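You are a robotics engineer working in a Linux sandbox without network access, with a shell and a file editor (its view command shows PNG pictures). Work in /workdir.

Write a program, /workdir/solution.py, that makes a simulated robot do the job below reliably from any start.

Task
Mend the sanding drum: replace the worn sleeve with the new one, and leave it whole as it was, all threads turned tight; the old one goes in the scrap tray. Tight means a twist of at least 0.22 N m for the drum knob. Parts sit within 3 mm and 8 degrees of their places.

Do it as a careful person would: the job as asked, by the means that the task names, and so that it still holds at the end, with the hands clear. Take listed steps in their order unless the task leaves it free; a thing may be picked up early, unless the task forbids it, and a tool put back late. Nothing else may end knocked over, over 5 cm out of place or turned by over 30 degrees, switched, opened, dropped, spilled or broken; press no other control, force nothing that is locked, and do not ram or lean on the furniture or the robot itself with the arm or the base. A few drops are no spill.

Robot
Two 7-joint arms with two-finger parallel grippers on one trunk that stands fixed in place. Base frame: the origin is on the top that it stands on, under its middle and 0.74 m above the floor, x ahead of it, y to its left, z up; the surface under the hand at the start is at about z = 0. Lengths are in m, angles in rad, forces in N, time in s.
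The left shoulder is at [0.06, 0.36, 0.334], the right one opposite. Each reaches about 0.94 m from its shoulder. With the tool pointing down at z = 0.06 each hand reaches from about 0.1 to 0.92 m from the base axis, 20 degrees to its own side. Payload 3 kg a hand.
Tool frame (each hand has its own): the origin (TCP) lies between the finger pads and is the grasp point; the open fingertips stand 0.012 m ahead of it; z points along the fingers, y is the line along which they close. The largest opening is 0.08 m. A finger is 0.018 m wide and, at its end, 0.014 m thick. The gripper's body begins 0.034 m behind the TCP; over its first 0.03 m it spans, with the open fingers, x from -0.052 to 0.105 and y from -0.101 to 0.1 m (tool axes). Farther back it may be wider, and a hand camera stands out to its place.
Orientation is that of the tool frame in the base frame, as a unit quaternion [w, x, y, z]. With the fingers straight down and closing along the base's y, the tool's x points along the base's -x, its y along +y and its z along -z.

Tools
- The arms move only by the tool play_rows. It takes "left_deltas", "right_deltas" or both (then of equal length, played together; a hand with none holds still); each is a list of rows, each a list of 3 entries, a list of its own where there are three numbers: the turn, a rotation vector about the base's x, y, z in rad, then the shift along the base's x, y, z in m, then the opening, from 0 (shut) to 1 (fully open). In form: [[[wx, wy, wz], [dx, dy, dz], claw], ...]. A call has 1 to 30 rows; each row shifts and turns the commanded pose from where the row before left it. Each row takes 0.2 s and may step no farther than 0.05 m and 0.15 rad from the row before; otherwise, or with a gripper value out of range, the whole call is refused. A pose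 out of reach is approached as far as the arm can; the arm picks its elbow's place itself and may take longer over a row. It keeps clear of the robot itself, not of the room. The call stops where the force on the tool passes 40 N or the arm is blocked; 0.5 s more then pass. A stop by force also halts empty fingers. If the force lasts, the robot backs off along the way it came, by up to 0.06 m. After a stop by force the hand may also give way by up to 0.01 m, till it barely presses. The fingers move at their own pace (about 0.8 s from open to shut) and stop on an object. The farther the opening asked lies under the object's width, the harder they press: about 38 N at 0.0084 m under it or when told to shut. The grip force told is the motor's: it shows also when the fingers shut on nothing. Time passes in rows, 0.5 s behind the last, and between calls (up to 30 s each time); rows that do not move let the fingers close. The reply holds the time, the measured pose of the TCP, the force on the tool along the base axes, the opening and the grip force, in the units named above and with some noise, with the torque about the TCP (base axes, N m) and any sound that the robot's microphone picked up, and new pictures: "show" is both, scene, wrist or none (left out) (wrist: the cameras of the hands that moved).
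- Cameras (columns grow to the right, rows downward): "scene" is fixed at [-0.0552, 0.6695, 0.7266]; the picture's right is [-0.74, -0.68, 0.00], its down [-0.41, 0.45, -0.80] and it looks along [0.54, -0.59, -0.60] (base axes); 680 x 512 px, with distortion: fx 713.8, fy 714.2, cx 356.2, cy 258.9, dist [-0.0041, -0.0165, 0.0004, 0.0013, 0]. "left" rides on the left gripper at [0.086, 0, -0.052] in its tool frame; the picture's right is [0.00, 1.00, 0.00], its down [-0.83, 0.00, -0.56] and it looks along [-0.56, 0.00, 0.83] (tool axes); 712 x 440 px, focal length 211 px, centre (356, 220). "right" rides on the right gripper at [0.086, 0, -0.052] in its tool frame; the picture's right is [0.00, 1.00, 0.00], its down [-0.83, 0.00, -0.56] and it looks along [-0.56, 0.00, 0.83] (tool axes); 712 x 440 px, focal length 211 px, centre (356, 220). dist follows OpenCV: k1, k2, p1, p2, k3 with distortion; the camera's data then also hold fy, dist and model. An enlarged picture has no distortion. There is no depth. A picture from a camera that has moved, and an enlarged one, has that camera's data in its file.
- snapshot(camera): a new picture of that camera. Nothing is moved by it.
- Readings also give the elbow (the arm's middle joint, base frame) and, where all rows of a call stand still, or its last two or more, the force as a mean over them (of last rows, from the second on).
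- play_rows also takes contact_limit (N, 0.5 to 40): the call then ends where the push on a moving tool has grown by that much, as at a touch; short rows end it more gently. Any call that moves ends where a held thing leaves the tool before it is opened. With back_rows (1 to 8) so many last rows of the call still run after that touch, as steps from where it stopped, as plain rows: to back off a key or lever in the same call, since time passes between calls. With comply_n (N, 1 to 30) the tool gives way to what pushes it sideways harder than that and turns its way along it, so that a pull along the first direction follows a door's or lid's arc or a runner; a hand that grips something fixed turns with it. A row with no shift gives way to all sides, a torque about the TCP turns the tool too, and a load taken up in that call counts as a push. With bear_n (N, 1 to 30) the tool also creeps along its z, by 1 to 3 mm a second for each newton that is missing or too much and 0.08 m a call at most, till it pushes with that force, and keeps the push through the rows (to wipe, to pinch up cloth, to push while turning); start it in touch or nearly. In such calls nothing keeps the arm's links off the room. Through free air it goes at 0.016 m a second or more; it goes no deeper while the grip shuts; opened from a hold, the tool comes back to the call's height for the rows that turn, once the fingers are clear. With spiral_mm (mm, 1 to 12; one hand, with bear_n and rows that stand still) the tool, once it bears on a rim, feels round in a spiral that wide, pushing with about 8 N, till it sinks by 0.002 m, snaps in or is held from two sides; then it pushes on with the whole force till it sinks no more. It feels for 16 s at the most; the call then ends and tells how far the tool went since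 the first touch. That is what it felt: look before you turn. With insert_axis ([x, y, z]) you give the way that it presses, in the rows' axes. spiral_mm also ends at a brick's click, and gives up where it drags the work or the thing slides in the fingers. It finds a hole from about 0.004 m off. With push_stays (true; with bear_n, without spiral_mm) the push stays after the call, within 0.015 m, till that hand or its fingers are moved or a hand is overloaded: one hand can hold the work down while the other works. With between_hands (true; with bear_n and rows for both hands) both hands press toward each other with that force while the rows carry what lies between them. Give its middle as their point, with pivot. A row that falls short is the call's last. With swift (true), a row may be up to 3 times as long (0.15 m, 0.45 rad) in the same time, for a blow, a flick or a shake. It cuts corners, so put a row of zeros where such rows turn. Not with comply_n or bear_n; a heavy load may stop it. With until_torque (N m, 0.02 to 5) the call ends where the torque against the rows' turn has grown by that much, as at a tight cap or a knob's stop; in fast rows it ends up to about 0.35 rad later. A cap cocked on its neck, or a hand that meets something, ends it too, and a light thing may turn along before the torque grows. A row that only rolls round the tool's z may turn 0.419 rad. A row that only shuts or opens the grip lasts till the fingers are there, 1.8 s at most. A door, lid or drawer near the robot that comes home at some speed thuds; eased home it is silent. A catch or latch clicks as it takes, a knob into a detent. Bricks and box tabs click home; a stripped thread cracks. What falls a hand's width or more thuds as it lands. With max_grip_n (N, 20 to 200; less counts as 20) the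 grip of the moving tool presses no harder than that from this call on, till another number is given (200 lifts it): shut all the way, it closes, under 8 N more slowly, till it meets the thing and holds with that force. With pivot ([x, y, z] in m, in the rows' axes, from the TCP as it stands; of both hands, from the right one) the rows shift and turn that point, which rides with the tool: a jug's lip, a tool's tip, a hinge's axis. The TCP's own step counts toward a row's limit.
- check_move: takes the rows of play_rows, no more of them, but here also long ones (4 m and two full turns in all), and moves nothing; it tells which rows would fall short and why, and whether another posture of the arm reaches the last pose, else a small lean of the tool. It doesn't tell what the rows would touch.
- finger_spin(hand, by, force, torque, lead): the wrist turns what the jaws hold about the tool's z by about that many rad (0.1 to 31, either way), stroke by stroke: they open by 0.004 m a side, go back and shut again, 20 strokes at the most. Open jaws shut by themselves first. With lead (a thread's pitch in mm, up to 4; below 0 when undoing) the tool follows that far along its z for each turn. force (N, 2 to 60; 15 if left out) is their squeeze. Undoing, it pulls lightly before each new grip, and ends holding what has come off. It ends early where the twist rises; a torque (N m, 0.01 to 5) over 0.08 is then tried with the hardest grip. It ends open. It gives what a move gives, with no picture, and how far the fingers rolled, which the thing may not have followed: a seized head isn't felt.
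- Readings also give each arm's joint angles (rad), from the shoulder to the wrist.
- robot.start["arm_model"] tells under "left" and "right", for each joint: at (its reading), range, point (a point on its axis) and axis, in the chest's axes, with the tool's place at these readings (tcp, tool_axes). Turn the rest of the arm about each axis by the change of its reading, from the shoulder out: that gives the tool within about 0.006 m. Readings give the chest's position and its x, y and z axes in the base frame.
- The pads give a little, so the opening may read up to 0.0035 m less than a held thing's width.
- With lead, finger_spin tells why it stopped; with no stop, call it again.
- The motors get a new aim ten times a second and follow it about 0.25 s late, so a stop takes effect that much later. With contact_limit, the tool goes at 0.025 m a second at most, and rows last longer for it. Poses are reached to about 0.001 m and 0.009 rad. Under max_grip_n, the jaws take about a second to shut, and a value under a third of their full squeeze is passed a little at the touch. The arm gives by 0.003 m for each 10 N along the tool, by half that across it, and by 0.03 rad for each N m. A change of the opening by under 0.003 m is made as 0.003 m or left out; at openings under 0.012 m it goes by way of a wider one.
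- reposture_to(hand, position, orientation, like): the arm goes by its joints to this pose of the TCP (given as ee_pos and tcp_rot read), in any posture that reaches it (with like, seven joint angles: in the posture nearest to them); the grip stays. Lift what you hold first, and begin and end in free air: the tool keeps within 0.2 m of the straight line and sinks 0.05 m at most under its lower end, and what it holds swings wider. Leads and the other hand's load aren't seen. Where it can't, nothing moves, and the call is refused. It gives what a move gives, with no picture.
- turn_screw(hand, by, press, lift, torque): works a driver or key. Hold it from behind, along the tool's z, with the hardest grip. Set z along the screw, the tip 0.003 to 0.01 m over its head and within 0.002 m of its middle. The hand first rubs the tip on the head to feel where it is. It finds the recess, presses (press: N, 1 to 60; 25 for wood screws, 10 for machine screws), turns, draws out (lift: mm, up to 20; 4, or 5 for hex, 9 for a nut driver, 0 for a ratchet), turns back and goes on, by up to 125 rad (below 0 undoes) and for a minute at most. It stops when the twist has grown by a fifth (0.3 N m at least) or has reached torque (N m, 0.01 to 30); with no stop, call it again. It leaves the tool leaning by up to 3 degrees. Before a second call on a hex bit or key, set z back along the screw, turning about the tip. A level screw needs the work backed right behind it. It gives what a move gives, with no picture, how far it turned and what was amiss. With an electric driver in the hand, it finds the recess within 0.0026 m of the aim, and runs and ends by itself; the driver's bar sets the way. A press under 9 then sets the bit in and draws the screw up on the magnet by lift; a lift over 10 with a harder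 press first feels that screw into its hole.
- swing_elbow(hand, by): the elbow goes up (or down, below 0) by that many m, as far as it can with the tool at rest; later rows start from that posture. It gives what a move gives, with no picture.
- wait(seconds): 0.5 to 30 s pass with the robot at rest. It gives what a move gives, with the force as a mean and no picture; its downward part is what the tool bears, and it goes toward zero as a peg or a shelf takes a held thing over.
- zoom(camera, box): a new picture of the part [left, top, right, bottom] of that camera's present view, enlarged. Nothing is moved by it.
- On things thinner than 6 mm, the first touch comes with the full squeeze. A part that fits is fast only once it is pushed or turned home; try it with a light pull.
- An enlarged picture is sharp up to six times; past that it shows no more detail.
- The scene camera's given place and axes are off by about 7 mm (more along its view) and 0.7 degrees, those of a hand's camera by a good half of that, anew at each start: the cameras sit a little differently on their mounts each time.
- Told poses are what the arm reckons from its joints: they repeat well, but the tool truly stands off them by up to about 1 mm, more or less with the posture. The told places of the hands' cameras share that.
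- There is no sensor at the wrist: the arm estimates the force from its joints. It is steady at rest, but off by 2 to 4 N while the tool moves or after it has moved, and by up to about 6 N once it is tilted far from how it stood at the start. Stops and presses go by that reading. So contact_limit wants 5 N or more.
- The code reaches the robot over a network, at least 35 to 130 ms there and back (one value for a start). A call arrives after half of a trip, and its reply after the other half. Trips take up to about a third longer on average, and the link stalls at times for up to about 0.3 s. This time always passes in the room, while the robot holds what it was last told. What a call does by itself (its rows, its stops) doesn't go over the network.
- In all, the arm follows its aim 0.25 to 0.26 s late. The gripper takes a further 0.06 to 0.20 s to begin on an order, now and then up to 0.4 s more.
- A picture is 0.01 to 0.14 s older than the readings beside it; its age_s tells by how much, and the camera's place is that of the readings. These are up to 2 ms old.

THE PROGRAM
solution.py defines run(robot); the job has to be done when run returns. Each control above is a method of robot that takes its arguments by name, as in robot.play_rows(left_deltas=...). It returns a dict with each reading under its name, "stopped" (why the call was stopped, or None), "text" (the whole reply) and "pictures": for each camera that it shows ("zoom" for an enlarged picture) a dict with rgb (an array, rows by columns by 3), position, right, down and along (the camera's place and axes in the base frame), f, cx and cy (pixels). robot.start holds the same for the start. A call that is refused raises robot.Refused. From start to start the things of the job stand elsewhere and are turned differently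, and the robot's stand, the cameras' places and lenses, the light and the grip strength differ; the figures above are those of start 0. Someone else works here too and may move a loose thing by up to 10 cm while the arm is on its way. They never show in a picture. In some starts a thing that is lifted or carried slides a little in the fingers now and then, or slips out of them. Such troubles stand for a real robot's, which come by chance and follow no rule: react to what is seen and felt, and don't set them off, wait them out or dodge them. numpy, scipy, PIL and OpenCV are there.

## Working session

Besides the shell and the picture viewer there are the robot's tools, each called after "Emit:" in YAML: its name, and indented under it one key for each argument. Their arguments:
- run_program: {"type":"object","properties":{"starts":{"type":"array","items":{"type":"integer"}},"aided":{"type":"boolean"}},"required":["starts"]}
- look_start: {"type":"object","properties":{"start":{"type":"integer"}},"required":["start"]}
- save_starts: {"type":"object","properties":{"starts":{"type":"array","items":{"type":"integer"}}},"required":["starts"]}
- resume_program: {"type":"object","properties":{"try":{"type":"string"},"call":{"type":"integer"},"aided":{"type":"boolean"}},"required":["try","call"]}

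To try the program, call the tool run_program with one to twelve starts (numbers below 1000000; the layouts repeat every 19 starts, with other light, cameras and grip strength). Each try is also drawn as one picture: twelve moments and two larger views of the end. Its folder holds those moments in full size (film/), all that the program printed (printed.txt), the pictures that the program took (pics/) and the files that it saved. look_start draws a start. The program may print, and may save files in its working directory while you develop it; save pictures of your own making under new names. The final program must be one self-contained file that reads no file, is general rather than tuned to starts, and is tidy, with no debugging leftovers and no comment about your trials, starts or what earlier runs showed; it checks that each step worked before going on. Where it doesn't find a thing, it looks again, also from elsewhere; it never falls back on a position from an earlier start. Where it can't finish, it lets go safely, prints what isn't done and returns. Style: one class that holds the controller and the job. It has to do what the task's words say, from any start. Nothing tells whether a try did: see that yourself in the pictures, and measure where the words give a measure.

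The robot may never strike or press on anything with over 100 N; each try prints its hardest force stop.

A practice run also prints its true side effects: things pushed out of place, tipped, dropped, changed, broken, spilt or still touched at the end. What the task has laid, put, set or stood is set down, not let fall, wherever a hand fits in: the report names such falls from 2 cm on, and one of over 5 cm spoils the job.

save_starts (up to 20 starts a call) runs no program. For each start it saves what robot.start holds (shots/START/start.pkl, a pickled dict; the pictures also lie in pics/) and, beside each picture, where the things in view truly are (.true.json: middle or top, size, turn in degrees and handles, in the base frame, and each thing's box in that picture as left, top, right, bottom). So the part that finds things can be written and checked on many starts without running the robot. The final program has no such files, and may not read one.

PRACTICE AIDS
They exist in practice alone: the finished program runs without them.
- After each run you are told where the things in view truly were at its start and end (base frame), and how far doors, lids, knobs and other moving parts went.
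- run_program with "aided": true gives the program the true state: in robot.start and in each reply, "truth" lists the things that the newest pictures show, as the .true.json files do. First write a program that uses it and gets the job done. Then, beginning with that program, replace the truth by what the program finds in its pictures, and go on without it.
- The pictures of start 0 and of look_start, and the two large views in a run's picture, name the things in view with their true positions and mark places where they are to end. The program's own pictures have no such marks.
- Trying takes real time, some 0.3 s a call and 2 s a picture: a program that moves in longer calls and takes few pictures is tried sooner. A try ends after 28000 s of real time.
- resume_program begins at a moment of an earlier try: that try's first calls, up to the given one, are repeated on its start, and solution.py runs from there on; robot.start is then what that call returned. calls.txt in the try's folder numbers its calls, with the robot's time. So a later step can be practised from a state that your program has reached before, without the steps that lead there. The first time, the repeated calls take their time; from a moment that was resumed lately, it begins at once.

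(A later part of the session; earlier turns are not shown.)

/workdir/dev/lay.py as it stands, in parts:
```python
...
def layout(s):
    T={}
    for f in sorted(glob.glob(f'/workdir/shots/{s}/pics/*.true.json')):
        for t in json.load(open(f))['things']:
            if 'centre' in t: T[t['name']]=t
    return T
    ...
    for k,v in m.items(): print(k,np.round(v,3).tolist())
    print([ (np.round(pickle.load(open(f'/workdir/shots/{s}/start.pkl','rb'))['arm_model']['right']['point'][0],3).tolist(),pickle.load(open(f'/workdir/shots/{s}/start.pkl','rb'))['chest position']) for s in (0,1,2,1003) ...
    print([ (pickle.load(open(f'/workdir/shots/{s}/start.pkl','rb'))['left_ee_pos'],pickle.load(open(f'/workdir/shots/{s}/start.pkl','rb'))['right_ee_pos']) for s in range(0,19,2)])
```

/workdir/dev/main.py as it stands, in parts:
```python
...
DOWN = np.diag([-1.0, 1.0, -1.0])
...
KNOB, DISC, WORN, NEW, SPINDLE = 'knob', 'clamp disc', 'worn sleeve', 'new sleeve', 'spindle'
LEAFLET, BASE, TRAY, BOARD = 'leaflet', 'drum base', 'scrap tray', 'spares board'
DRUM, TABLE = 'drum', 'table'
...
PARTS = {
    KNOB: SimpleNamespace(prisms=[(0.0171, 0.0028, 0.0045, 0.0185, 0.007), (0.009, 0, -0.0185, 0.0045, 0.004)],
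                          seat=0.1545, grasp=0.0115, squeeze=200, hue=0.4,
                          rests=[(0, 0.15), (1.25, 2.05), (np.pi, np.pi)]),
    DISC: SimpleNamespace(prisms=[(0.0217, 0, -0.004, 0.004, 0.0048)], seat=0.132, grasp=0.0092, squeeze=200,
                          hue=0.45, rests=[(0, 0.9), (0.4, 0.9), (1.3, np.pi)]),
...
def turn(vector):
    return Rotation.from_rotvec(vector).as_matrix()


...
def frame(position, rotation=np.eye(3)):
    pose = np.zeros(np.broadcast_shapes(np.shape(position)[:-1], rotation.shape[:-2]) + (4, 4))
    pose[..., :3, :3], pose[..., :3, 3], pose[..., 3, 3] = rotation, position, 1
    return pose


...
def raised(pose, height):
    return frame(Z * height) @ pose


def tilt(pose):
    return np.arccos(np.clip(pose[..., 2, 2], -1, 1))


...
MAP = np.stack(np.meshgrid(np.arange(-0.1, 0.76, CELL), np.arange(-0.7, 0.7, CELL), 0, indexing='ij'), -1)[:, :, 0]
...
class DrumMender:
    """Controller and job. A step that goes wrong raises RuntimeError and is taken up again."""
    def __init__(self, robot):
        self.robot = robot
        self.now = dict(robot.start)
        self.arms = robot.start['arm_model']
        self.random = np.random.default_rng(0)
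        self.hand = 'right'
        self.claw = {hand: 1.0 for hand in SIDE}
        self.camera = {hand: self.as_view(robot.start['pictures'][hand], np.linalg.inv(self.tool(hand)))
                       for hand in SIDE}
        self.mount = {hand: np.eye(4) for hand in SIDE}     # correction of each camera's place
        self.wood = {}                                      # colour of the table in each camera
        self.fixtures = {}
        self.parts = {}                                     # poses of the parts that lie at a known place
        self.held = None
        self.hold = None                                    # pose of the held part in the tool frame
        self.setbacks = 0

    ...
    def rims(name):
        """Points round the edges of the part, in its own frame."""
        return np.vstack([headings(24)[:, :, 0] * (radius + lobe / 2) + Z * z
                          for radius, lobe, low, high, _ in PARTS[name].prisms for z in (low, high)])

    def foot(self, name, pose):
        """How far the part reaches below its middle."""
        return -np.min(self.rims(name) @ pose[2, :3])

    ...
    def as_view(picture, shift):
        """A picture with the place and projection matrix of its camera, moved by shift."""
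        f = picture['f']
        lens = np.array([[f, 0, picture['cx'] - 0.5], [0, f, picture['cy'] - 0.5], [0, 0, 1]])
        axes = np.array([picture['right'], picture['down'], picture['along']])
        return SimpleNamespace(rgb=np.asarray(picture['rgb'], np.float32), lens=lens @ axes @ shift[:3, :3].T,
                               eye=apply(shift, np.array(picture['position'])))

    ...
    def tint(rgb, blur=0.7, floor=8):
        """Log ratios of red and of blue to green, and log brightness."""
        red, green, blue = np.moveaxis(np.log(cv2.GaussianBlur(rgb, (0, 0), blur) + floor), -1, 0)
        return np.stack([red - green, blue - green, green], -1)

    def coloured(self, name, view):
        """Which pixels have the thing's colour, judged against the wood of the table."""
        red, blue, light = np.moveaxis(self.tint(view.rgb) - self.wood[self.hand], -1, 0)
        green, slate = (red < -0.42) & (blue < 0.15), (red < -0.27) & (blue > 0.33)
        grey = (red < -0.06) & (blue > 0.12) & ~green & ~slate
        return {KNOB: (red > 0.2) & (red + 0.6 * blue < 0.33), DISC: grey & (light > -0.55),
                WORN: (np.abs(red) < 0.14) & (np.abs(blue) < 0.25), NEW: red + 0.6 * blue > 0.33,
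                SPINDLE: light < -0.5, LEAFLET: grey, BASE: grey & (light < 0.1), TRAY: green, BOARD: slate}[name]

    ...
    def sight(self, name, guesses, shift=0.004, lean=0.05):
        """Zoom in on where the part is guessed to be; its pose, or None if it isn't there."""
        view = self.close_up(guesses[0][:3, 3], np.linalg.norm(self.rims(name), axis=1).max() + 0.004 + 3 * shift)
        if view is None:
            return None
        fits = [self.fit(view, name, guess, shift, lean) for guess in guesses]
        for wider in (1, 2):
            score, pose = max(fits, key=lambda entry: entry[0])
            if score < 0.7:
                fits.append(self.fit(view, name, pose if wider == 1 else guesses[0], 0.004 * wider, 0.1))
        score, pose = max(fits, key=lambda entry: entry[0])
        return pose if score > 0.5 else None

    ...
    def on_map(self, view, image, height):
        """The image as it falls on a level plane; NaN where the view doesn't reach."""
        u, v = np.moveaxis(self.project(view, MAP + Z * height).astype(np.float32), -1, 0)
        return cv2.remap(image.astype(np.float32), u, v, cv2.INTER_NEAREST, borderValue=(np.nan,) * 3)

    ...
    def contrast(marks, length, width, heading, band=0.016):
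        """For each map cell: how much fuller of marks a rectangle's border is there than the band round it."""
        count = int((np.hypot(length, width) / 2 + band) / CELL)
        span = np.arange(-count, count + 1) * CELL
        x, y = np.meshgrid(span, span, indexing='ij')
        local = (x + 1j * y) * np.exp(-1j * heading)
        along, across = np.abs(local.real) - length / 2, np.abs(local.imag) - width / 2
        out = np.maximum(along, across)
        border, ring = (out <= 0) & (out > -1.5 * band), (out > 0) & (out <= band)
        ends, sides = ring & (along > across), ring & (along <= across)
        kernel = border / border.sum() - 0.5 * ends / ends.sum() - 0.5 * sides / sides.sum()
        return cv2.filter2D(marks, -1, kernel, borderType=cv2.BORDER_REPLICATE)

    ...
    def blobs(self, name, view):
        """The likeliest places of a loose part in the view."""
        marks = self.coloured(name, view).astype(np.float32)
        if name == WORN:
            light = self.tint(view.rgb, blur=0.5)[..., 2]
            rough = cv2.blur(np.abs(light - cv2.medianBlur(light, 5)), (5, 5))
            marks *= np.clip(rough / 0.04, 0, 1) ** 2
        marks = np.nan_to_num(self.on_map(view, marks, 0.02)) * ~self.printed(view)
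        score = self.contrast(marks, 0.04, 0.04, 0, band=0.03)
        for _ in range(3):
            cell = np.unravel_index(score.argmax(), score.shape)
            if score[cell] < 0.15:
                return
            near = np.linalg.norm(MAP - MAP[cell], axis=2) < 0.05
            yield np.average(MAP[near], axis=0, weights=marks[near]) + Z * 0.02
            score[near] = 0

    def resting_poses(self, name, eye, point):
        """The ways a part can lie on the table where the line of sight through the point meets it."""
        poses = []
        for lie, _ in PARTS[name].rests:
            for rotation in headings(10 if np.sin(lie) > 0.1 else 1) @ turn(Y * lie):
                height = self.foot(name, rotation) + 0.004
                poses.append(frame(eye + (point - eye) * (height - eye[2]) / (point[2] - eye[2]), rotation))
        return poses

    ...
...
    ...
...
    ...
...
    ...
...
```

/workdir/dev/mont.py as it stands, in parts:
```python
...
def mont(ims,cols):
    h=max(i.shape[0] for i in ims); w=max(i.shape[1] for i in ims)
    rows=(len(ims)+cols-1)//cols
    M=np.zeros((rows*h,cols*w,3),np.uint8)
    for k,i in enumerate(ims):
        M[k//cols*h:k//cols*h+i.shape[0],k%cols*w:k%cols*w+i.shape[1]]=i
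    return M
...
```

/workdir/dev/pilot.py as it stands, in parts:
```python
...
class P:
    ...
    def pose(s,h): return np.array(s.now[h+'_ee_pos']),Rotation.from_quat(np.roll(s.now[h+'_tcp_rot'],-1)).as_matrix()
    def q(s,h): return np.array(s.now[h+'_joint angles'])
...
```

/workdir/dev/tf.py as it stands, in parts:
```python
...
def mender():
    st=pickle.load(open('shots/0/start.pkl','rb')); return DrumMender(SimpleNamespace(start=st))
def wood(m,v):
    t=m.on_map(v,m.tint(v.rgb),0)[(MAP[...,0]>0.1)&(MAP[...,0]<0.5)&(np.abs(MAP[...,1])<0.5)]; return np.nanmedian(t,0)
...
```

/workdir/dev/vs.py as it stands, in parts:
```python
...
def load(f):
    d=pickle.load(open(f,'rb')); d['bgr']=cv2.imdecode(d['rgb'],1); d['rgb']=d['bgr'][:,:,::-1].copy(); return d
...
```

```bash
                                (0, (0.08, 0, 0.05)), (1.3, (0.05, -0.07, 0.08)), (1.3, (0, 0, 0.045))):
            self.go_look(top, offset, bearing + heading)
            pose = self.sight(KNOB, [self.parts[KNOB]], shift=0.006)
            if pose is None:
                raise RuntimeError('the knob went out of sight')
            to_tool.append(np.linalg.inv(self.tool()))
            seen.append(apply(to_tool[-1] @ pose, face))
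        to_tool, seen, eye = np.array(to_tool), np.array(seen), self.camera[hand].eye

        def mount(values):
            return frame(eye + values[:3], turn(values[3:6])) @ frame(-eye)

        def misses(values):
            rays = unit(seen - eye) @ mount(values)[:3, :3].T
            aside = np.cross(rays, apply(to_tool, top + np.r_[values[6:], 0]) - eye - values[:3])
            return np.r_[aside.ravel() / 0.0002, values[:3] / 0.005, values[3:6] / 0.008]

        result = least_squares(misses, np.zeros(8), x_scale=0.001)
        if np.abs(result.fun).max() > 6:
            raise RuntimeError('the views of the knob do not agree')
        self.mount[hand] = mount(result.x)
        self.see(KNOB)

    # ------------------------------------------------------------------ planning

    def grasps(self, name, leans):
        """Tool poses that take the part across its axis, and the part's pose in each with the grasped end up."""
        pose = self.parts[name]
        if abs(pose[2, 2]) < 0.995:
            turns = headings(2, np.arctan2(pose[1, 2], pose[0, 2]))
        else:
            turns = headings(6 if name == KNOB and pose[2, 2] > 0 else 24, yaw(pose))
        rotations = attitudes(turns, leans)
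        by_hub = name == KNOB and tilt(pose) > 2
        tools, holds = [], []
        for end in [pose] if name == KNOB else [pose, pose @ frame(0 * Z, DOWN)]:
            ahead = rotations[by_hub | (rotations[:, :, 2] @ end[:3, 2] < 0.2)]
            tools.append(frame(apply(end, Z * (-0.008 if by_hub else PARTS[name].grasp)), ahead))
            holds.append(np.linalg.inv(tools[-1]) @ end)
        return np.vstack(tools), np.vstack(holds)

    def spots(self, hand, place):
        """Points to set a part down on, and a price for each."""
        drum = self.fixtures[BASE][:3, 3]
        if place == DRUM:
            return self.parts[SPINDLE][None, :3, 3] * (X + Y), np.zeros(1)
        if place == TRAY:
            points = apply(self.fixtures[TRAY], grid((-0.025, 0, 0.025), (-0.012, 0, 0.012), [TRAY_FLOOR]))
            prices = np.zeros(len(points))
        else:
            points = grid(np.arange(0.15, 0.56, 0.03), drum[1] + np.arange(-0.42, 0.43, 0.03), [0])
            reach = np.linalg.norm(points[:, :2] - self.shoulder(hand), axis=1)
            points = points[~self.in_tray(points) & (reach > 0.34) & (reach < 0.72)]
            prices = 3 * np.linalg.norm(points - drum, axis=1)
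        room = self.gaps(hand, points + Z * 0.015).min(axis=0)
        prices += 3 * np.exp((0.03 - room) / 0.03) + BARRED * (room < 0.03)
        best = np.argsort(prices)[:12]
        return points[best], prices[best]

    def entry(self, name, place):
        """Height from which a part is lowered to its place."""
        return STUD_TOP + 0.008 + self.foot(name, np.eye(3)) - PARTS[name].seat if place == DRUM else 0.03

    def placement(self, hand, name, hold, goal, limit=BARRED):
        """The cheapest way to set down a part so held: at its goal, or else nearer upright on the table."""
        best = SimpleNamespace(cost=limit, place=None)
        upright = righting(DOWN @ hold[:3, 2]) @ DOWN
        for place in dict.fromkeys([goal, TABLE]):
            if place == DRUM and name != KNOB and hold[2, 2] > -0.8:
                continue
            spots, spot_prices = self.spots(hand, place)
            for attitude in [upright] + list(attitudes(headings(1), (-0.45, -0.25, 0, 0.45, 0.8))) * (place != DRUM):
                rotation = attitude @ hold[:3, :3]
                lie = tilt(rotation)
                ends = next(rest for rest, most in PARTS[name].rests if lie <= most)
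                price = 8 * (place != goal) + 5 * ends * (place == TABLE) + 5 * abs(lie - ends) + 0.3 * (attitude is not upright)
                if price + spot_prices.min() < best.cost:
                    height = PARTS[name].seat if place == DRUM else self.foot(name, rotation)
                    poses = frame((spots + Z * height)[:, None], headings(16) @ rotation).reshape(-1, 4, 4)
                    costs = self.rate_descent(hand, poses @ np.linalg.inv(hold), max(HOVER, self.entry(name, place)))[0]
                    costs += price + np.repeat(spot_prices, 16)
                    if costs.min() < best.cost:
                        best = SimpleNamespace(cost=costs.min(), place=place, pose=poses[costs.argmin()])
        return best

    def plan_carry(self, name, goal):
        """The hand and grasp that suit both taking the part and setting it down."""
        tools, holds = self.grasps(name, np.arange(-1, 1.01, 0.1))
        skew = np.pi - tilt(holds)
        best = SimpleNamespace(cost=BARRED, hand=None)
        for hand in sorted(SIDE, key=lambda side: side != self.hand):
            costs = self.rate_descent(hand, tools, HOVER + 0.04 * self.on_drum(self.parts[name]))[0]
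            costs += skew * (8 if name == DISC else 2.5) + 0.6 * (hand != self.hand)
            tried = set()
            for index in np.argsort(costs):
                kind = tuple(holds[index, :3, 2].round(2))
                if costs[index] < best.cost and kind not in tried:
                    tried.add(kind)
                    way = self.placement(hand, name, holds[index], goal, best.cost - costs[index])
                    if way.place:
                        best = SimpleNamespace(cost=costs[index] + way.cost, hand=hand, grasp=tools[index])
        if best.hand is None:
            raise RuntimeError(f'there is no way to take the {name}')
        return best.hand, best.grasp

    def plan_spin(self, way):
        """The hand and grasp that leave the wrist most room to turn the knob that way."""
        tools = self.grasps(KNOB, [0])[0]
        options = []
        for hand in SIDE:
            costs, joints = self.rate_descent(hand, tools, HOVER)
            wrist = np.mean(self.arms[hand]['range'][6]) + 1.55 * way * SIDE[hand]
            costs += np.abs(joints[:, 6] - wrist) + 5 * np.maximum(joints[:, 3] - 2.7, 0) + 0.8 * (hand != self.hand)
            options.append((costs.min(), hand, tools[costs.argmin()]))
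        cost, hand, grasp = min(options, key=lambda option: option[0])
        if cost >= BARRED:
            raise RuntimeError('there is no way to reach the knob')
        return hand, grasp

    # ------------------------------------------------------------------ handling

    def take(self, name, hand, grasp):
        """Go down round the part, looking at it over and at the grasp, and shut the fingers."""
        self.use(hand)
        self.grip(OPENING)
        self.travel(raised(grasp, HOVER))
        for _ in range(2):
            before = self.parts[name].copy()
            after = self.see(name)
            swing = np.arctan2(*(after[:3, :3] @ before[:3, :3].T)[1::-1, 0])
            grasp = frame(after[:3, 3], turn(Z * swing)) @ frame(-before[:3, 3]) @ grasp
            above = raised(grasp, self.tool()[2, 3] - grasp[2, 3])
            if above[2, 3] - grasp[2, 3] > 0.02:
                self.move(above)
            self.settle(grasp, touch=7)
            if np.linalg.norm(self.tool()[:3, 3] - grasp[:3, 3]) > 0.004:
                raise RuntimeError(f'something is in the way to the {name}')
        self.grip(0, max_grip_n=PARTS[name].squeeze)
        if not 0.014 < self.width() < 0.048:
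            self.grip(OPENING)
            raise RuntimeError(f'the fingers missed the {name}')
        self.held, self.hold = name, np.linalg.inv(self.tool()) @ self.parts.pop(name)

    def look_at_hold(self):
        """See how the part now sits in the fingers."""
        pose = self.sight(self.held, [self.tool() @ self.hold], shift=0.003, lean=0.08)
        if pose is not None:
            self.hold = np.linalg.inv(self.tool()) @ pose

    def look_at_place(self, name, place):
        """See where the drum or the tray stands now."""
        if place == TRAY:
            for heading in (None, 0, 1.3, -1.3):
                self.go_look(self.fixtures[TRAY][:3, 3], [0.03, 0, 0.25], heading)
                if self.map_fixtures([self.picture()], [TRAY]):
                    return
            raise RuntimeError('the tray is not to be seen')
        if place == DRUM:
            top = DISC if name == KNOB else SPINDLE
            if top not in self.parts:
                self.search(top)
            self.go_look(self.parts[top][:3, 3] * (X + Y) + Z * STUD_TOP, [0.08, 0, 0.095])
            self.see(top)

    def lower(self, name, place, height):
        """Lower the held part by touch until its middle is at that height."""
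        on_thread = name == KNOB and place == DRUM
        leeway = 0.0125 if on_thread else 0.0025 if place == DRUM else 0.005

        def short():
            return (self.tool() @ self.hold)[2, 3] - height

        touched = self.move(raised(self.tool(), -short() - 0.006), touch=9 if place == DRUM else 6)
        if place == DRUM and touched and short() > leeway:
            self.play([(0 * Z, 0 * Z)] * 3, bear_n=10, spiral_mm=4, insert_axis=[0, 0, -1])
            if short() > leeway:
                touched = self.move(raised(self.tool(), -short() - 0.006), touch=12)
        if not touched or short() > leeway:
            raise RuntimeError(f'the {name} did not come to rest on the {place}')

    def release(self):
        """Open, go up and see where the part was left."""
        name, self.held = self.held, None
        self.parts[name] = self.tool() @ self.hold
        self.grip(OPENING)
        self.move(raised(self.tool(), HOVER))
        self.see(name)

    def put(self, goal):
        """Set the held part down at its goal, or on the table for a better grasp."""
        name = self.held
        way = self.placement(self.hand, name, self.hold, goal)
        if way.place in (DRUM, TRAY):
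            self.look_at_place(name, way.place)
            way = self.placement(self.hand, name, self.hold, way.place)
        if way.place is None:
            raise RuntimeError(f'there is no way to set the {name} down')
        above = raised(way.pose, self.entry(name, way.place))
        self.travel(above @ np.linalg.inv(self.hold))
        self.look_at_hold()
        now = self.tool() @ self.hold
        rotation = righting(now[:3, 2]) @ now[:3, :3] if tilt(above) < 0.01 else now[:3, :3]
        self.settle(frame(above[:3, 3], rotation) @ np.linalg.inv(self.hold))
        self.lower(name, way.place, way.pose[2, 3])
        self.release()

    def spin_knob(self, way):
        """Take the knob and turn it a run of strokes on (1) or off (-1); tells why the run stopped."""
        self.take(KNOB, *self.plan_spin(way))
        options = {'force': 15, 'torque': TIGHT} if way > 0 else {'force': 40}
        stopped = self.call('finger_spin', hand=self.hand, by=31 * way, lead=PITCH_MM * way, **options)['stopped'] or ''
        if 'still held' not in stopped:
            self.release()
        return stopped

    # ------------------------------------------------------------------ the job

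    def in_tray(self, points):
        local = np.abs(apply(np.linalg.inv(self.fixtures[TRAY]), points))
        return np.all(local[..., :2] < np.divide(FIXTURES[TRAY][:2], 2), axis=-1)

    def arrived(self, name, goal):
        pose = self.parts[name]
        if goal == DRUM:
            leeway = 0.016 if name == KNOB else 0.003
            return tilt(pose) < 0.1 and -0.003 < pose[2, 3] - PARTS[name].seat < leeway
        if goal == TRAY:
            return self.in_tray(apply(pose, self.rims(name) * 0.8)).all() and pose[2, 3] - self.foot(name, pose) < 0.01
        return not self.on_drum(pose)

    def survey(self, hand):
        """Map the table with this hand's camera, find the drum and calibrate the camera on it."""
        self.use(hand)
        views = []
        for y in (0.04, -0.08, -0.2):
            self.travel(frame([0.27, SIDE[hand] * y, 0.27] + self.random.normal(0, 0.004 * self.setbacks, 3) * (X + Y), DOWN))
            views.append(self.picture())
        ahead = (np.abs(MAP[..., 0] - 0.3) < 0.2) & (np.abs(MAP[..., 1]) < 0.5)
        self.wood[hand] = np.nanmedian([self.on_map(view, self.tint(view.rgb), 0)[ahead] for view in views], axis=(0, 1))
        self.map_fixtures(views)
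        if BASE not in self.fixtures or TRAY not in self.fixtures:
            raise RuntimeError('the drum or the tray is not to be seen')
        for name in (KNOB, DISC, WORN, SPINDLE):
            self.parts[name] = raised(self.fixtures[BASE], PARTS[name].seat)
        self.search(KNOB)
        self.calibrate()
        return True

    def find(self, name):
        if name not in self.parts:
            self.search(name)
        return True

    def bring(self, name, goal):
        """Do the next thing that gets the part to its goal; tells whether it is there."""
        if not self.held:
            self.find(name)
            if self.arrived(name, goal):
                return True
            if name == KNOB and self.on_drum(self.parts[name]):
                self.spin_knob(-1)
            else:
                self.take(name, *self.plan_carry(name, goal))
        if self.held:
            self.put(goal)
        return False

    def tighten(self):
        """Screw the knob on; it is done when it takes the full twist and sits down on the disc."""
        if not self.bring(KNOB, DRUM) or 'torque asked' not in self.spin_knob(1):
            return False
        if self.parts[KNOB][2, 3] - PARTS[KNOB].seat > 0.003:
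            self.spin_knob(-1)
            raise RuntimeError('the knob went tight before it was down')
        return True

    def check_scrap(self):
        """See that the worn sleeve is still in the tray."""
        if not self.held and WORN in self.parts:
            self.look_at_place(WORN, TRAY)
            self.go_look(self.parts[WORN][:3, 3], [0, 0, 0.14])
            self.see(WORN)
        return self.bring(WORN, TRAY)

    def clear_hands(self):
        """Set down what is still held and take the hand out of the way."""
        if self.held and self.setbacks < 3:
            self.put(TABLE)
        elif self.held:
            self.move(raised(self.tool(), -self.tool()[2, 3]), touch=6)
            self.release()
        self.rest()
        return True

    def persist(self, step):
        """Repeat a step until it tells that it is done; tells whether it got there."""
        self.setbacks = 0
        for _ in range(ROUNDS):
            try:
                if step():
                    return True
            except (RuntimeError, self.robot.Refused) as error:
                self.setbacks += 1
                print('Setback:', error)
        return False

    def mend(self):
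        steps = [
            ('survey the table with the left hand', partial(self.survey, 'left')),
            ('survey the table with the right hand', partial(self.survey, 'right')),
            ('find the new sleeve', partial(self.find, NEW)),
            ('take off the knob', partial(self.bring, KNOB, TABLE)),
            ('take off the clamp disc', partial(self.bring, DISC, TABLE)),
            ('put the worn sleeve in the scrap tray', partial(self.bring, WORN, TRAY)),
            ('fit the new sleeve', partial(self.bring, NEW, DRUM)),
            ('fit the clamp disc', partial(self.bring, DISC, DRUM)),
            ('screw the knob tight', self.tighten),
            ('check the scrap tray', self.check_scrap),
        ]
        while steps and self.persist(steps[0][1]):
            steps.pop(0)
        undone = [title for title, _ in steps]
        if not self.persist(self.clear_hands):
            undone.append('take the hands clear')
        print('Not done: ' + '; '.join(undone) if undone else 'The drum is mended.')


def run(robot):
    DrumMender(robot).mend()
EOF
cat > dev/tail.py <<'EOF'


# ---- development harness
import time as _time, pickle as _pickle, traceback as _tb
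class Dev(DrumMender):
    def __init__(s, robot):
        s.log=open('log.txt','w'); s.truth={}; s.k=0; s.t0=_time.time()
        if 'arm_model' not in robot.start: raise SystemExit('no model')
        super().__init__(robot)
    def w(s,*a): s.log.write(f"{s.now['t']:.0f} "+' '.join(str(x) for x in a)+'\n'); s.log.flush()
    def call(s,control,**a):
        try: r=super().call(control,**a)
        except s.robot.Refused as e: s.w('REFUSED',control,str(e)[:200],a if control!='play_rows' else ''); raise
        for t in r.get('truth',[]) or []:
            if 'centre' in t: s.truth[t['name']]=t
        if control not in('zoom','snapshot'):
            h=s.hand; extra=[l[:110] for l in r['text'].split('\n') if not l.startswith(('left_','right_','chest','t:','truth','head pan')) and 'joints allow' not in l]
            o={k:v for k,v in a.items() if k in('contact_limit','spiral_mm','by','max_grip_n')}
            s.w('  c',control[:6],h[0],o or '',np.round(s.now[h+'_ee_pos'],4).tolist(),'w',s.width(),'F',s.now[h+'_force'],'q',np.round(s.now[h+'_joint angles'],2).tolist(),extra or '')
        return r
    def fit(s,view,name,guess,shift,lean):
        r=super().fit(view,name,guess,shift,lean); s.view=view
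        if r[0]>=s.best[0]: s.best=r
        return r
    def sight(s,name,guesses,shift=0.004,lean=0.05):
        s.best=(-1,None); s.view=None; p=super().sight(name,guesses,shift,lean); s.k+=1; sc,q=s.best
        t=s.truth.get({KNOB:'drum knob',SPINDLE:'sanding drum'}.get(name,name)); e=''
        if t and q is not None: e=f"err {(s.tool()[:3,:3].T@((q[:3,3]-t['centre'])*([1,1,0] if name==SPINDLE else 1))*1000).round(1)} truetilt {t['tilt']}"
        s.w('sight',s.k,name,'held' if s.held==name else '',len(guesses),f'{sc:.2f}','FAIL' if p is None else '',None if q is None else (q[:3,3].round(4).tolist(),round(float(np.degrees(tilt(q))),1)),'d',None if q is None else ((q[:3,3]-guesses[0][:3,3])*1000).round(1),e)
        if s.view is not None:
            im=np.clip(s.view.rgb[...,::-1],0,255).astype(np.uint8).copy()
            if sc<0.62 or len(guesses)>2: _pickle.dump(dict(rgb=cv2.imencode('.png',im)[1],lens=s.view.lens,eye=s.view.eye,name=name,guesses=guesses,wood=s.wood[s.hand],truth=t,shift=shift,lean=lean),open(f's{s.k:03d}.pkl','wb'))
            P,_=s.outline(name,apply(np.linalg.inv(q),s.view.eye))
            for u in s.project(s.view,apply(q,P)): cv2.circle(im,tuple(np.clip(u,-99,999).round().astype(int).tolist()),1,(0,255,0),-1)
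            cv2.putText(im,f'{s.k} {name} {sc:.2f}',(4,16),0,0.55,(0,255,255),1); cv2.imwrite(f's{s.k:03d}.jpg',im)
        return p
    def map_fixtures(s,views,names=FIXTURES):
        r=super().map_fixtures(views,names); s.w('map',[(n,s.fixtures[n][:2,3].round(3).tolist(),int(np.degrees(yaw(s.fixtures[n])))) for n in r],'missed',[n for n in names if n not in r]); return r
    def calibrate(s):
        super().calibrate(); m=s.mount[s.hand]; s.w('cal',s.hand,((apply(m,s.camera[s.hand].eye)-s.camera[s.hand].eye)*1000).round(1),(angles(m[:3,:3])*1000).round(1))
    def take(s,name,hand,grasp):
        s.w('TAKE',name,hand,grasp[:3,3].round(3),'lean',round(float(np.pi-tilt(grasp)),2),'yaw',round(float(yaw(grasp)),2)); super().take(name,hand,grasp)
    def lower(s,name,place,height):
        s.w('LOWER',name,place,(s.tool()@s.hold)[:3,3].round(4),'hold',(s.hold[:3,3]*1000).round(1),s.hold[:3,2].round(2))
        try: super().lower(name,place,height)
        finally: s.w('lowered short',round(((s.tool()@s.hold)[2,3]-height)*1000,1))
    def persist(s,step):
        def wrapped():
            try: return step()
            except Exception as e: s.w('SETBACK',repr(e)[:150]); raise
        s.w('STEP',getattr(step,'func',step).__name__,getattr(step,'args',''),f'real {_time.time()-s.t0:.0f}'); return super().persist(wrapped)
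def run(robot):
    Dev(robot).mend()
EOF
cat > dev/tx.py <<'EOF'
import sys; sys.path.insert(0,'dev'); from tf import *
TN={BASE:'sanding drum',TRAY:'scrap tray',BOARD:'spares board',LEAFLET:'leaflet'}
for d in sorted(glob.glob('runs/015*')+glob.glob('runs/014*')):
    m=mender(); C=[load(f) for f in sorted(glob.glob(d+'/v*survey.pkl'))][:2]; V=[m.as_view(c,np.eye(4)) for c in C]; m.hand=C[0]['hand']; m.wood[m.hand]=wood(m,V[0]); T={t['name']:t for c in C for t in c['truth'] if 'centre' in t}
    t0=time.time(); r=m.map_fixtures(V); o=d[9:]+f' {time.time()-t0:.1f}s'
    for n in FIXTURES:
        if n not in r: o+=' | --'; continue
        P=m.fixtures[n]; t=T[TN[n]]; y=np.radians(t['yaw']); c=np.array(t['centre'])
        if n==LEAFLET: c=c+turn(Z*y)@[0,-0.077,0]
        per=90 if n==BOARD else 180
        o+=f" | {((P[:2,3]-c[:2])*1000).round().astype(int)} {(np.degrees(yaw(P))-t['yaw']+per/2)%per-per/2:.0f}"
    print(o,[ (b[:2]-T['new sleeve']['centre'][:2]).round(3).tolist() for b in m.blobs(NEW,V[1])],len(m.map_fixtures(V[:1])),len(m.map_fixtures(V[1:])))
EOF
python3 dev/tx.py
```

```text
start1 0.8s | [19 83] -3 | [1 7] 1 | [1 7] -3 | [7 2] 0 [[0.026, 0.066], [0.005, 0.008]] 3 2
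start3 0.7s | [ 10 -20] 0 | [2 2] 1 | [1 0] 2 | [7 5] 2 [[0.008, 0.014], [0.019, 0.041]] 3 4
start0 0.9s | [-3 -1] -1 | [-5  2] 0 | [-1 -4] 0 | [-7  3] 1 [[0.01, 0.011], [-0.006, 0.002]] 3 3
start10 0.9s | [ 3 -1] 0 | [5 0] 0 | [ 3 -2] -1 | [ 4 -4] -2 [[0.004, -0.001]] 3 2
start5 1.0s | [-3  0] 2 | [0 1] -3 | [0 1] 1 | [-2 -3] 1 [[0.008, 0.006]] 3 2
start7 0.8s | [ 6 23] 0 | [2 2] -1 | [ 2 -9] 0 | [3 8] 2 [[0.004, 0.004]] 3 2
start8 0.8s | [  6 -10] -1 | [  0 -11] 1 | [  4 -18] -1 | [ 3 -9] -3 [[0.013, -0.006]] 3 3
start9 1.0s | [ 5 18] -2 | [ 3 -5] -1 | [  6 -10] -2 | [ 6 -3] 3 [[0.009, -0.004]] 3 2
```

```bash
cd /workdir && python3 - <<'EOF'
import re
s=open('dev/main.py').read()
old=s[s.index("        for _ in range(3):\n            cell = np.unravel_index(score.argmax(), score.shape)\n            if score[cell] < 0.15:"):s.index("    def resting_poses")]
new='''        weights = marks / np.linalg.norm(MAP - view.eye, axis=2) ** 3 + 1e-9
        for _ in range(3):
            if score.max() < 0.15:
                return
            point = MAP[np.unravel_index(score.argmax(), score.shape)]
            for _ in range(3):
                near = np.linalg.norm(MAP - point, axis=2) < 1.6 * self.size(name)
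                point = np.average(MAP[near], axis=0, weights=weights[near])
                score[near] = 0
            yield point + Z * 0.02

'''
s=s.replace(old,new)
s=s.replace("np.linalg.norm(self.rims(name), axis=1).max() + 0.004 + 3 * shift","self.size(name) + 0.004 + 3 * shift")
s=s.replace('''    def foot(self, name, pose):''','''    def size(self, name):
        return np.linalg.norm(self.rims(name), axis=1).max()

    def foot(self, name, pose):''')
open('dev/main.py','w').write(s)
EOF
python3 dev/tx.py | cut -d'|' -f5; python3 - <<'EOF'
import sys; sys.path.insert(0,'/workdir/dev'); import os; os.chdir('/workdir'); from tf import *
ims=[]
for d in ['runs/014_start1','runs/015_start7']:
    m=mender(); C=[load(f) for f in sorted(glob.glob(d+'/v*survey.pkl'))][:2]; V=[m.as_view(c,np.eye(4)) for c in C]; m.hand=C[0]['hand']; m.wood[m.hand]=wood(m,V[0])
    for v in V:
        ims.append(v.rgb[...,::-1].astype(np.uint8)); 
        l=m.tint(v.rgb)[...,2]; r=cv2.blur(np.abs(l-cv2.medianBlur(m.tint(v.rgb,blur=0.5)[...,2].copy(),5)),(5,5)); 
        l=m.tint(v.rgb,blur=0.5)[...,2].copy(); r=cv2.blur(np.abs(l-cv2.medianBlur(l,5)),(5,5))
        ims.append(np.dstack([m.coloured(LEAFLET,v)*255,m.coloured(DISC,v)*120,m.coloured(WORN,v)*np.clip(r/0.04,0,1)**2*255]).astype(np.uint8))
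cv2.imwrite('dev/t.png',cv2.resize(mont(ims,4),None,fx=0.68,fy=0.68,interpolation=cv2.INTER_AREA))
EOF
```

```text
 [7 2] 0 [[0.015, 0.036], [0.011, 0.025]] 3 2
 [7 5] 2 [[0.012, 0.022]] 3 4
 [-7  3] 1 [[0.008, 0.01]] 3 3
 [ 4 -4] -2 [[0.004, -0.001]] 3 2
 [-2 -3] 1 [[0.007, 0.005]] 3 2
 [3 8] 2 [[0.004, 0.004]] 3 2
 [ 3 -9] -3 [[0.012, -0.007]] 3 3
 [ 6 -3] 3 [[0.008, -0.004]] 3 2
```

View /workdir/dev/t.png

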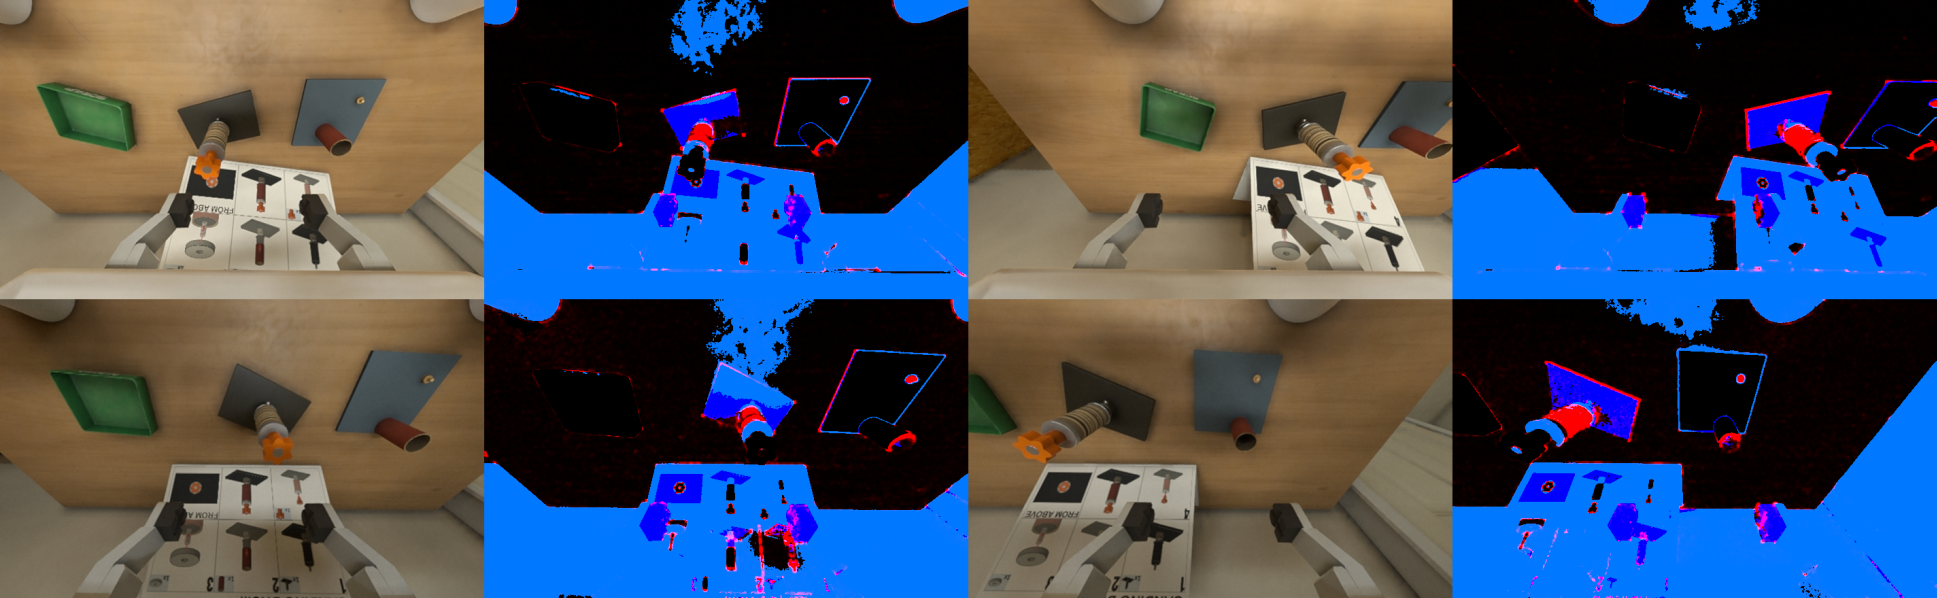

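```bash
cd /workdir && python3 - <<'EOF'
s=open('dev/main.py').read()
s=s.replace('''        return {KNOB: (red > 0.2) & (red + 0.6 * blue < 0.33), DISC: grey & (light > -0.55),
                WORN: (np.abs(red) < 0.14) & (np.abs(blue) < 0.25), NEW: red + 0.6 * blue > 0.33,
                SPINDLE: light < -0.5, LEAFLET: grey, BASE: grey & (light < 0.1), TRAY: green, BOARD: slate}[name]''',
'''        orange = (red > 0.2) & (red + 0.6 * blue < 0.33)
        return {KNOB: orange, DISC: grey & (light > -0.55), WORN: (np.abs(red) < 0.14) & (np.abs(blue) < 0.25),
                NEW: red + 0.6 * blue > 0.33, SPINDLE: light < -0.5, LEAFLET: grey | orange,
                BASE: grey & (light < 0.1), TRAY: green, BOARD: slate}[name]''')
s=s.replace("- 0.5 * ends / ends.sum() - 0.5 * sides / sides.sum()","- 0.3 * ends / ends.sum() - 0.7 * sides / sides.sum()")
s=s.replace("light = self.tint(view.rgb, blur=0.5)[..., 2]\n","light = self.tint(view.rgb, blur=0.5)[..., 2].copy()\n")
open('dev/main.py','w').write(s)
EOF
python3 dev/tx.py | cut -c1-90; cat > dev/tp.py <<'EOF'
import sys; sys.path.insert(0,'dev'); from tf import *; from lay import layout
def setup(s):
    m=mender(); T=layout(s); T2=layout(s+1007 if s<13 else s+988)
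    for k in T2: T.setdefault(k,T2[k])
    for n,tn in {BASE:'sanding drum',TRAY:'scrap tray',BOARD:'spares board',LEAFLET:'leaflet'}.items():
        if tn not in T: continue
        t=T[tn]; y=np.radians(t['yaw']); c=np.array(t['centre'])*[1,1,0]
        if n==LEAFLET: c=c+turn(Z*y)@[0,-0.077,0]; y+=np.pi
        m.fixtures[n]=frame(c,turn(Z*y))
    for n in (KNOB,DISC,WORN,SPINDLE): m.parts[n]=raised(m.fixtures[BASE],PARTS[n].seat)
    m.now['left_ee_pos']=[0.25,0.64,0.26]; m.now['right_ee_pos']=[0.25,-0.64,0.26]
    t=T['new sleeve']; m.parts[NEW]=frame(t['centre'],turn(Z*np.radians(t['yaw']))@turn(X*np.radians(t['tilt'])))
    return m
def desc(m,name,goal):
    t0=time.time()
    try: h,g=m.plan_carry(name,goal)
    except RuntimeError as e: return 'NONE'
    P=m.parts[name]; hold=np.linalg.inv(g)@P
    if name!=KNOB and hold[2,3]<0: hold=hold@frame(0*Z,DOWN)
    del m.parts[name]; w=m.placement(h,name,hold,goal); m.parts[name]=P; T=w.pose@np.linalg.inv(hold)
    return f"{h[0]} {np.pi-tilt(g):.1f}>{np.pi-tilt(T):.1f} {w.place[:5]} lie{tilt(w.pose):.1f} c{w.cost:.0f} {time.time()-t0:.0f}s"+(f" {w.pose[:2,3].round(2)}" if w.place==TABLE else '')
if __name__=='__main__':
  for s in range(19):
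    m=setup(s); o=f'{s:2d} '+''.join(m.plan_spin(w)[0][0] for w in (-1,1))
    del m.parts[KNOB]; o+=' | '+desc(m,DISC,TABLE); del m.parts[DISC]
    o+=' | '+(desc(m,WORN,TRAY) if TRAY in m.fixtures else ''); del m.parts[WORN]; o+=' | '+desc(m,NEW,DRUM); print(o,flush=True)
EOF
python3 dev/tp.py
```

```text
start1 1.1s | [3 7] 0 | [1 7] 1 | [1 7] -3 | [7 2] 0 [[0.015, 0.036], [0.011, 0.025]] 2 2
start3 0.8s | [6 4] 0 | [2 2] 1 | [1 0] 2 | [7 5] 2 [[0.012, 0.022]] 3 3
start0 0.7s | [-3 -1] -1 | [-5  2] 0 | [-1 -4] 0 | [-7  3] 1 [[0.008, 0.01]] 3 3
start10 0.9s | [ 3 -1] 0 | [5 0] 0 | [3 2] 4 | [ 4 -4] -2 [[0.004, -0.001]] 2 3
start5 0.9s | [-3  0] 2 | [0 1] -3 | [0 1] 1 | [-2 -3] 1 [[0.007, 0.005]] 3 2
start7 1.0s | [ 6 23] 0 | [2 2] -1 | [ 2 -9] 5 | [3 8] 2 [[0.004, 0.004]] 3 2
start8 0.9s | [  6 -10] -1 | [  0 -11] 1 | [  4 -18] -1 | [ 3 -9] -3 [[0.012, -0.007]] 2 3
start9 1.1s | [  9 -10] 1 | [ 3 -5] -1 | [  6 -10] -2 | [ 6 -3] 3 [[0.008, -0.004]] 3 2
 0 rr | r 0.0>0.0 table lie0.0 c3 3s [0.21 0.2 ] | r 0.3>0.3 scrap lie0.0 c2 2s | r 0.3>0.3 drum lie0.0 c1 2s
 1 rr | r 0.0>0.0 table lie0.0 c4 5s [ 0.51 -0.26] | l 0.2>0.2 scrap lie0.0 c1 4s | r 0.3>0.3 drum lie0.0 c1 1s
 2 rr | r 0.0>0.2 table lie0.3 c5 5s [ 0.45 -0.43] | l 0.3>0.3 scrap lie0.0 c1 3s | r 0.2>1.4 table lie0.0 c10 1s [0.45 0.2 ]
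 3 rr | r 0.0>0.0 table lie0.0 c4 5s [0.21 0.11] | l 0.3>0.3 scrap lie0.0 c1 3s | r 0.3>0.3 drum lie0.0 c1 1s
 4 rr | r 0.0>0.0 table lie0.0 c4 4s [0.36 0.05] | r 0.3>0.3 scrap lie0.0 c2 2s | NONE
 5 rr | r 0.0>0.0 table lie0.0 c3 3s [0.24 0.11] | l 0.3>0.3 scrap lie0.0 c1 3s | r 0.2>0.2 drum lie0.0 c1 1s
 6 ll | l 0.0>0.0 table lie0.0 c3 3s [ 0.39 -0.16] | l 0.2>0.2 scrap lie0.0 c1 2s | l 0.4>1.2 table lie0.0 c9 1s [0.42 0.05]
 7 rr | r 0.0>0.2 table lie0.2 c4 3s [ 0.48 -0.39] | l 0.3>0.3 scrap lie0.0 c2 2s | r 0.3>0.3 drum lie0.0 c1 1s
 8 rr | r 0.0>0.0 table lie0.0 c3 2s [0.24 0.13] | l 0.3>0.3 scrap lie0.0 c1 2s | r 0.2>0.2 drum lie0.0 c2 1s
 9 rr | r 0.0>0.0 table lie0.0 c4 3s [0.39 0.06] | l 0.3>0.3 scrap lie0.0 c1 3s | r 0.2>0.2 drum lie0.0 c2 1s
10 rr | r 0.0>0.0 table lie0.0 c4 2s [ 0.54 -0.26] | l 0.3>0.3 scrap lie0.0 c1 3s | r 0.2>0.2 drum lie0.0 c1 1s
11 rr | r 0.0>0.0 table lie0.0 c4 3s [0.24 0.07] | l 0.2>0.2 scrap lie0.0 c1 4s | r 0.7>0.9 table lie0.0 c10 1s [0.21 0.04]
12 rr | r 0.0>0.0 table lie0.0 c4 2s [ 0.54 -0.3 ] | r 0.4>0.4 scrap lie0.0 c2 2s | r 0.0>0.0 table lie1.6 c19 1s [0.36 0.09]
13 rr | r 0.0>0.0 table lie0.0 c4 4s [ 0.54 -0.28] | l 0.3>0.3 scrap lie0.0 c1 3s | r 0.2>0.2 drum lie0.0 c1 1s
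14 rr | r 0.0>0.0 table lie0.0 c4 3s [ 0.54 -0.32] | l 0.2>0.2 scrap lie0.0 c1 3s | r 0.3>0.3 drum lie0.0 c1 1s
15 rr | r 0.0>0.0 table lie0.0 c4 4s [ 0.54 -0.26] | l 0.3>0.3 scrap lie0.0 c1 3s | r 0.3>0.3 drum lie0.0 c1 1s
16 rr | r 0.0>0.0 table lie0.0 c3 2s [0.42 0.07] | r 0.3>0.3 scrap lie0.0 c2 2s | r 0.2>0.2 drum lie0.0 c1 1s
17 rr | l 0.0>0.0 table lie0.0 c3 6s [ 0.24 -0.09] | r 0.4>0.4 scrap lie0.0 c2 3s | r 0.3>0.3 drum lie0.0 c1 1s
18 rr | r 0.0>0.0 table lie0.0 c3 4s [0.24 0.08] | r 0.3>0.3 scrap lie0.0 c2 2s | r 0.7>0.9 table lie0.0 c10 2s [0.21 0.11]
```

```bash
cd /workdir && python3 - <<'EOF'
import sys; sys.path.insert(0,'dev'); from tf import *; from lay import layout
ims=[]
for s in (2,4,6,11,12,18):
    st=pickle.load(open(f'shots/{s}/start.pkl','rb')); m=DrumMender(SimpleNamespace(start=st)); t=layout(s)['new sleeve']
    best=None
    for h in SIDE:
        v=m.as_view(st['pictures'][h],np.eye(4)); d=np.linalg.norm(v.eye[:2]+[0.1,0]-t['centre'][:2])
        if best is None or d<best[0]: best=(d,v)
    im=np.nan_to_num(m.on_map(best[1],best[1].rgb,0.02))[...,::-1].astype(np.uint8)[50:180,130:300]; im=cv2.resize(im,None,fx=3,fy=3,interpolation=cv2.INTER_CUBIC)
    c=np.array(t['centre']); a=turn(Z*np.radians(t['yaw']))@Y*0.06; q=np.array([c-a,c+a]); q=((q[:,[1,0]]-MAP[50,130,[1,0]])/CELL*3).astype(int); cv2.line(im,tuple(q[0].tolist()),tuple(q[1].tolist()),(0,255,255),1)
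    cv2.putText(im,f"{s} {t['size']}",(4,14),0,0.5,(0,255,255),1); ims.append(im)
cv2.imwrite('dev/t.png',mont(ims,3))
EOF
```

```text
(no output)
```

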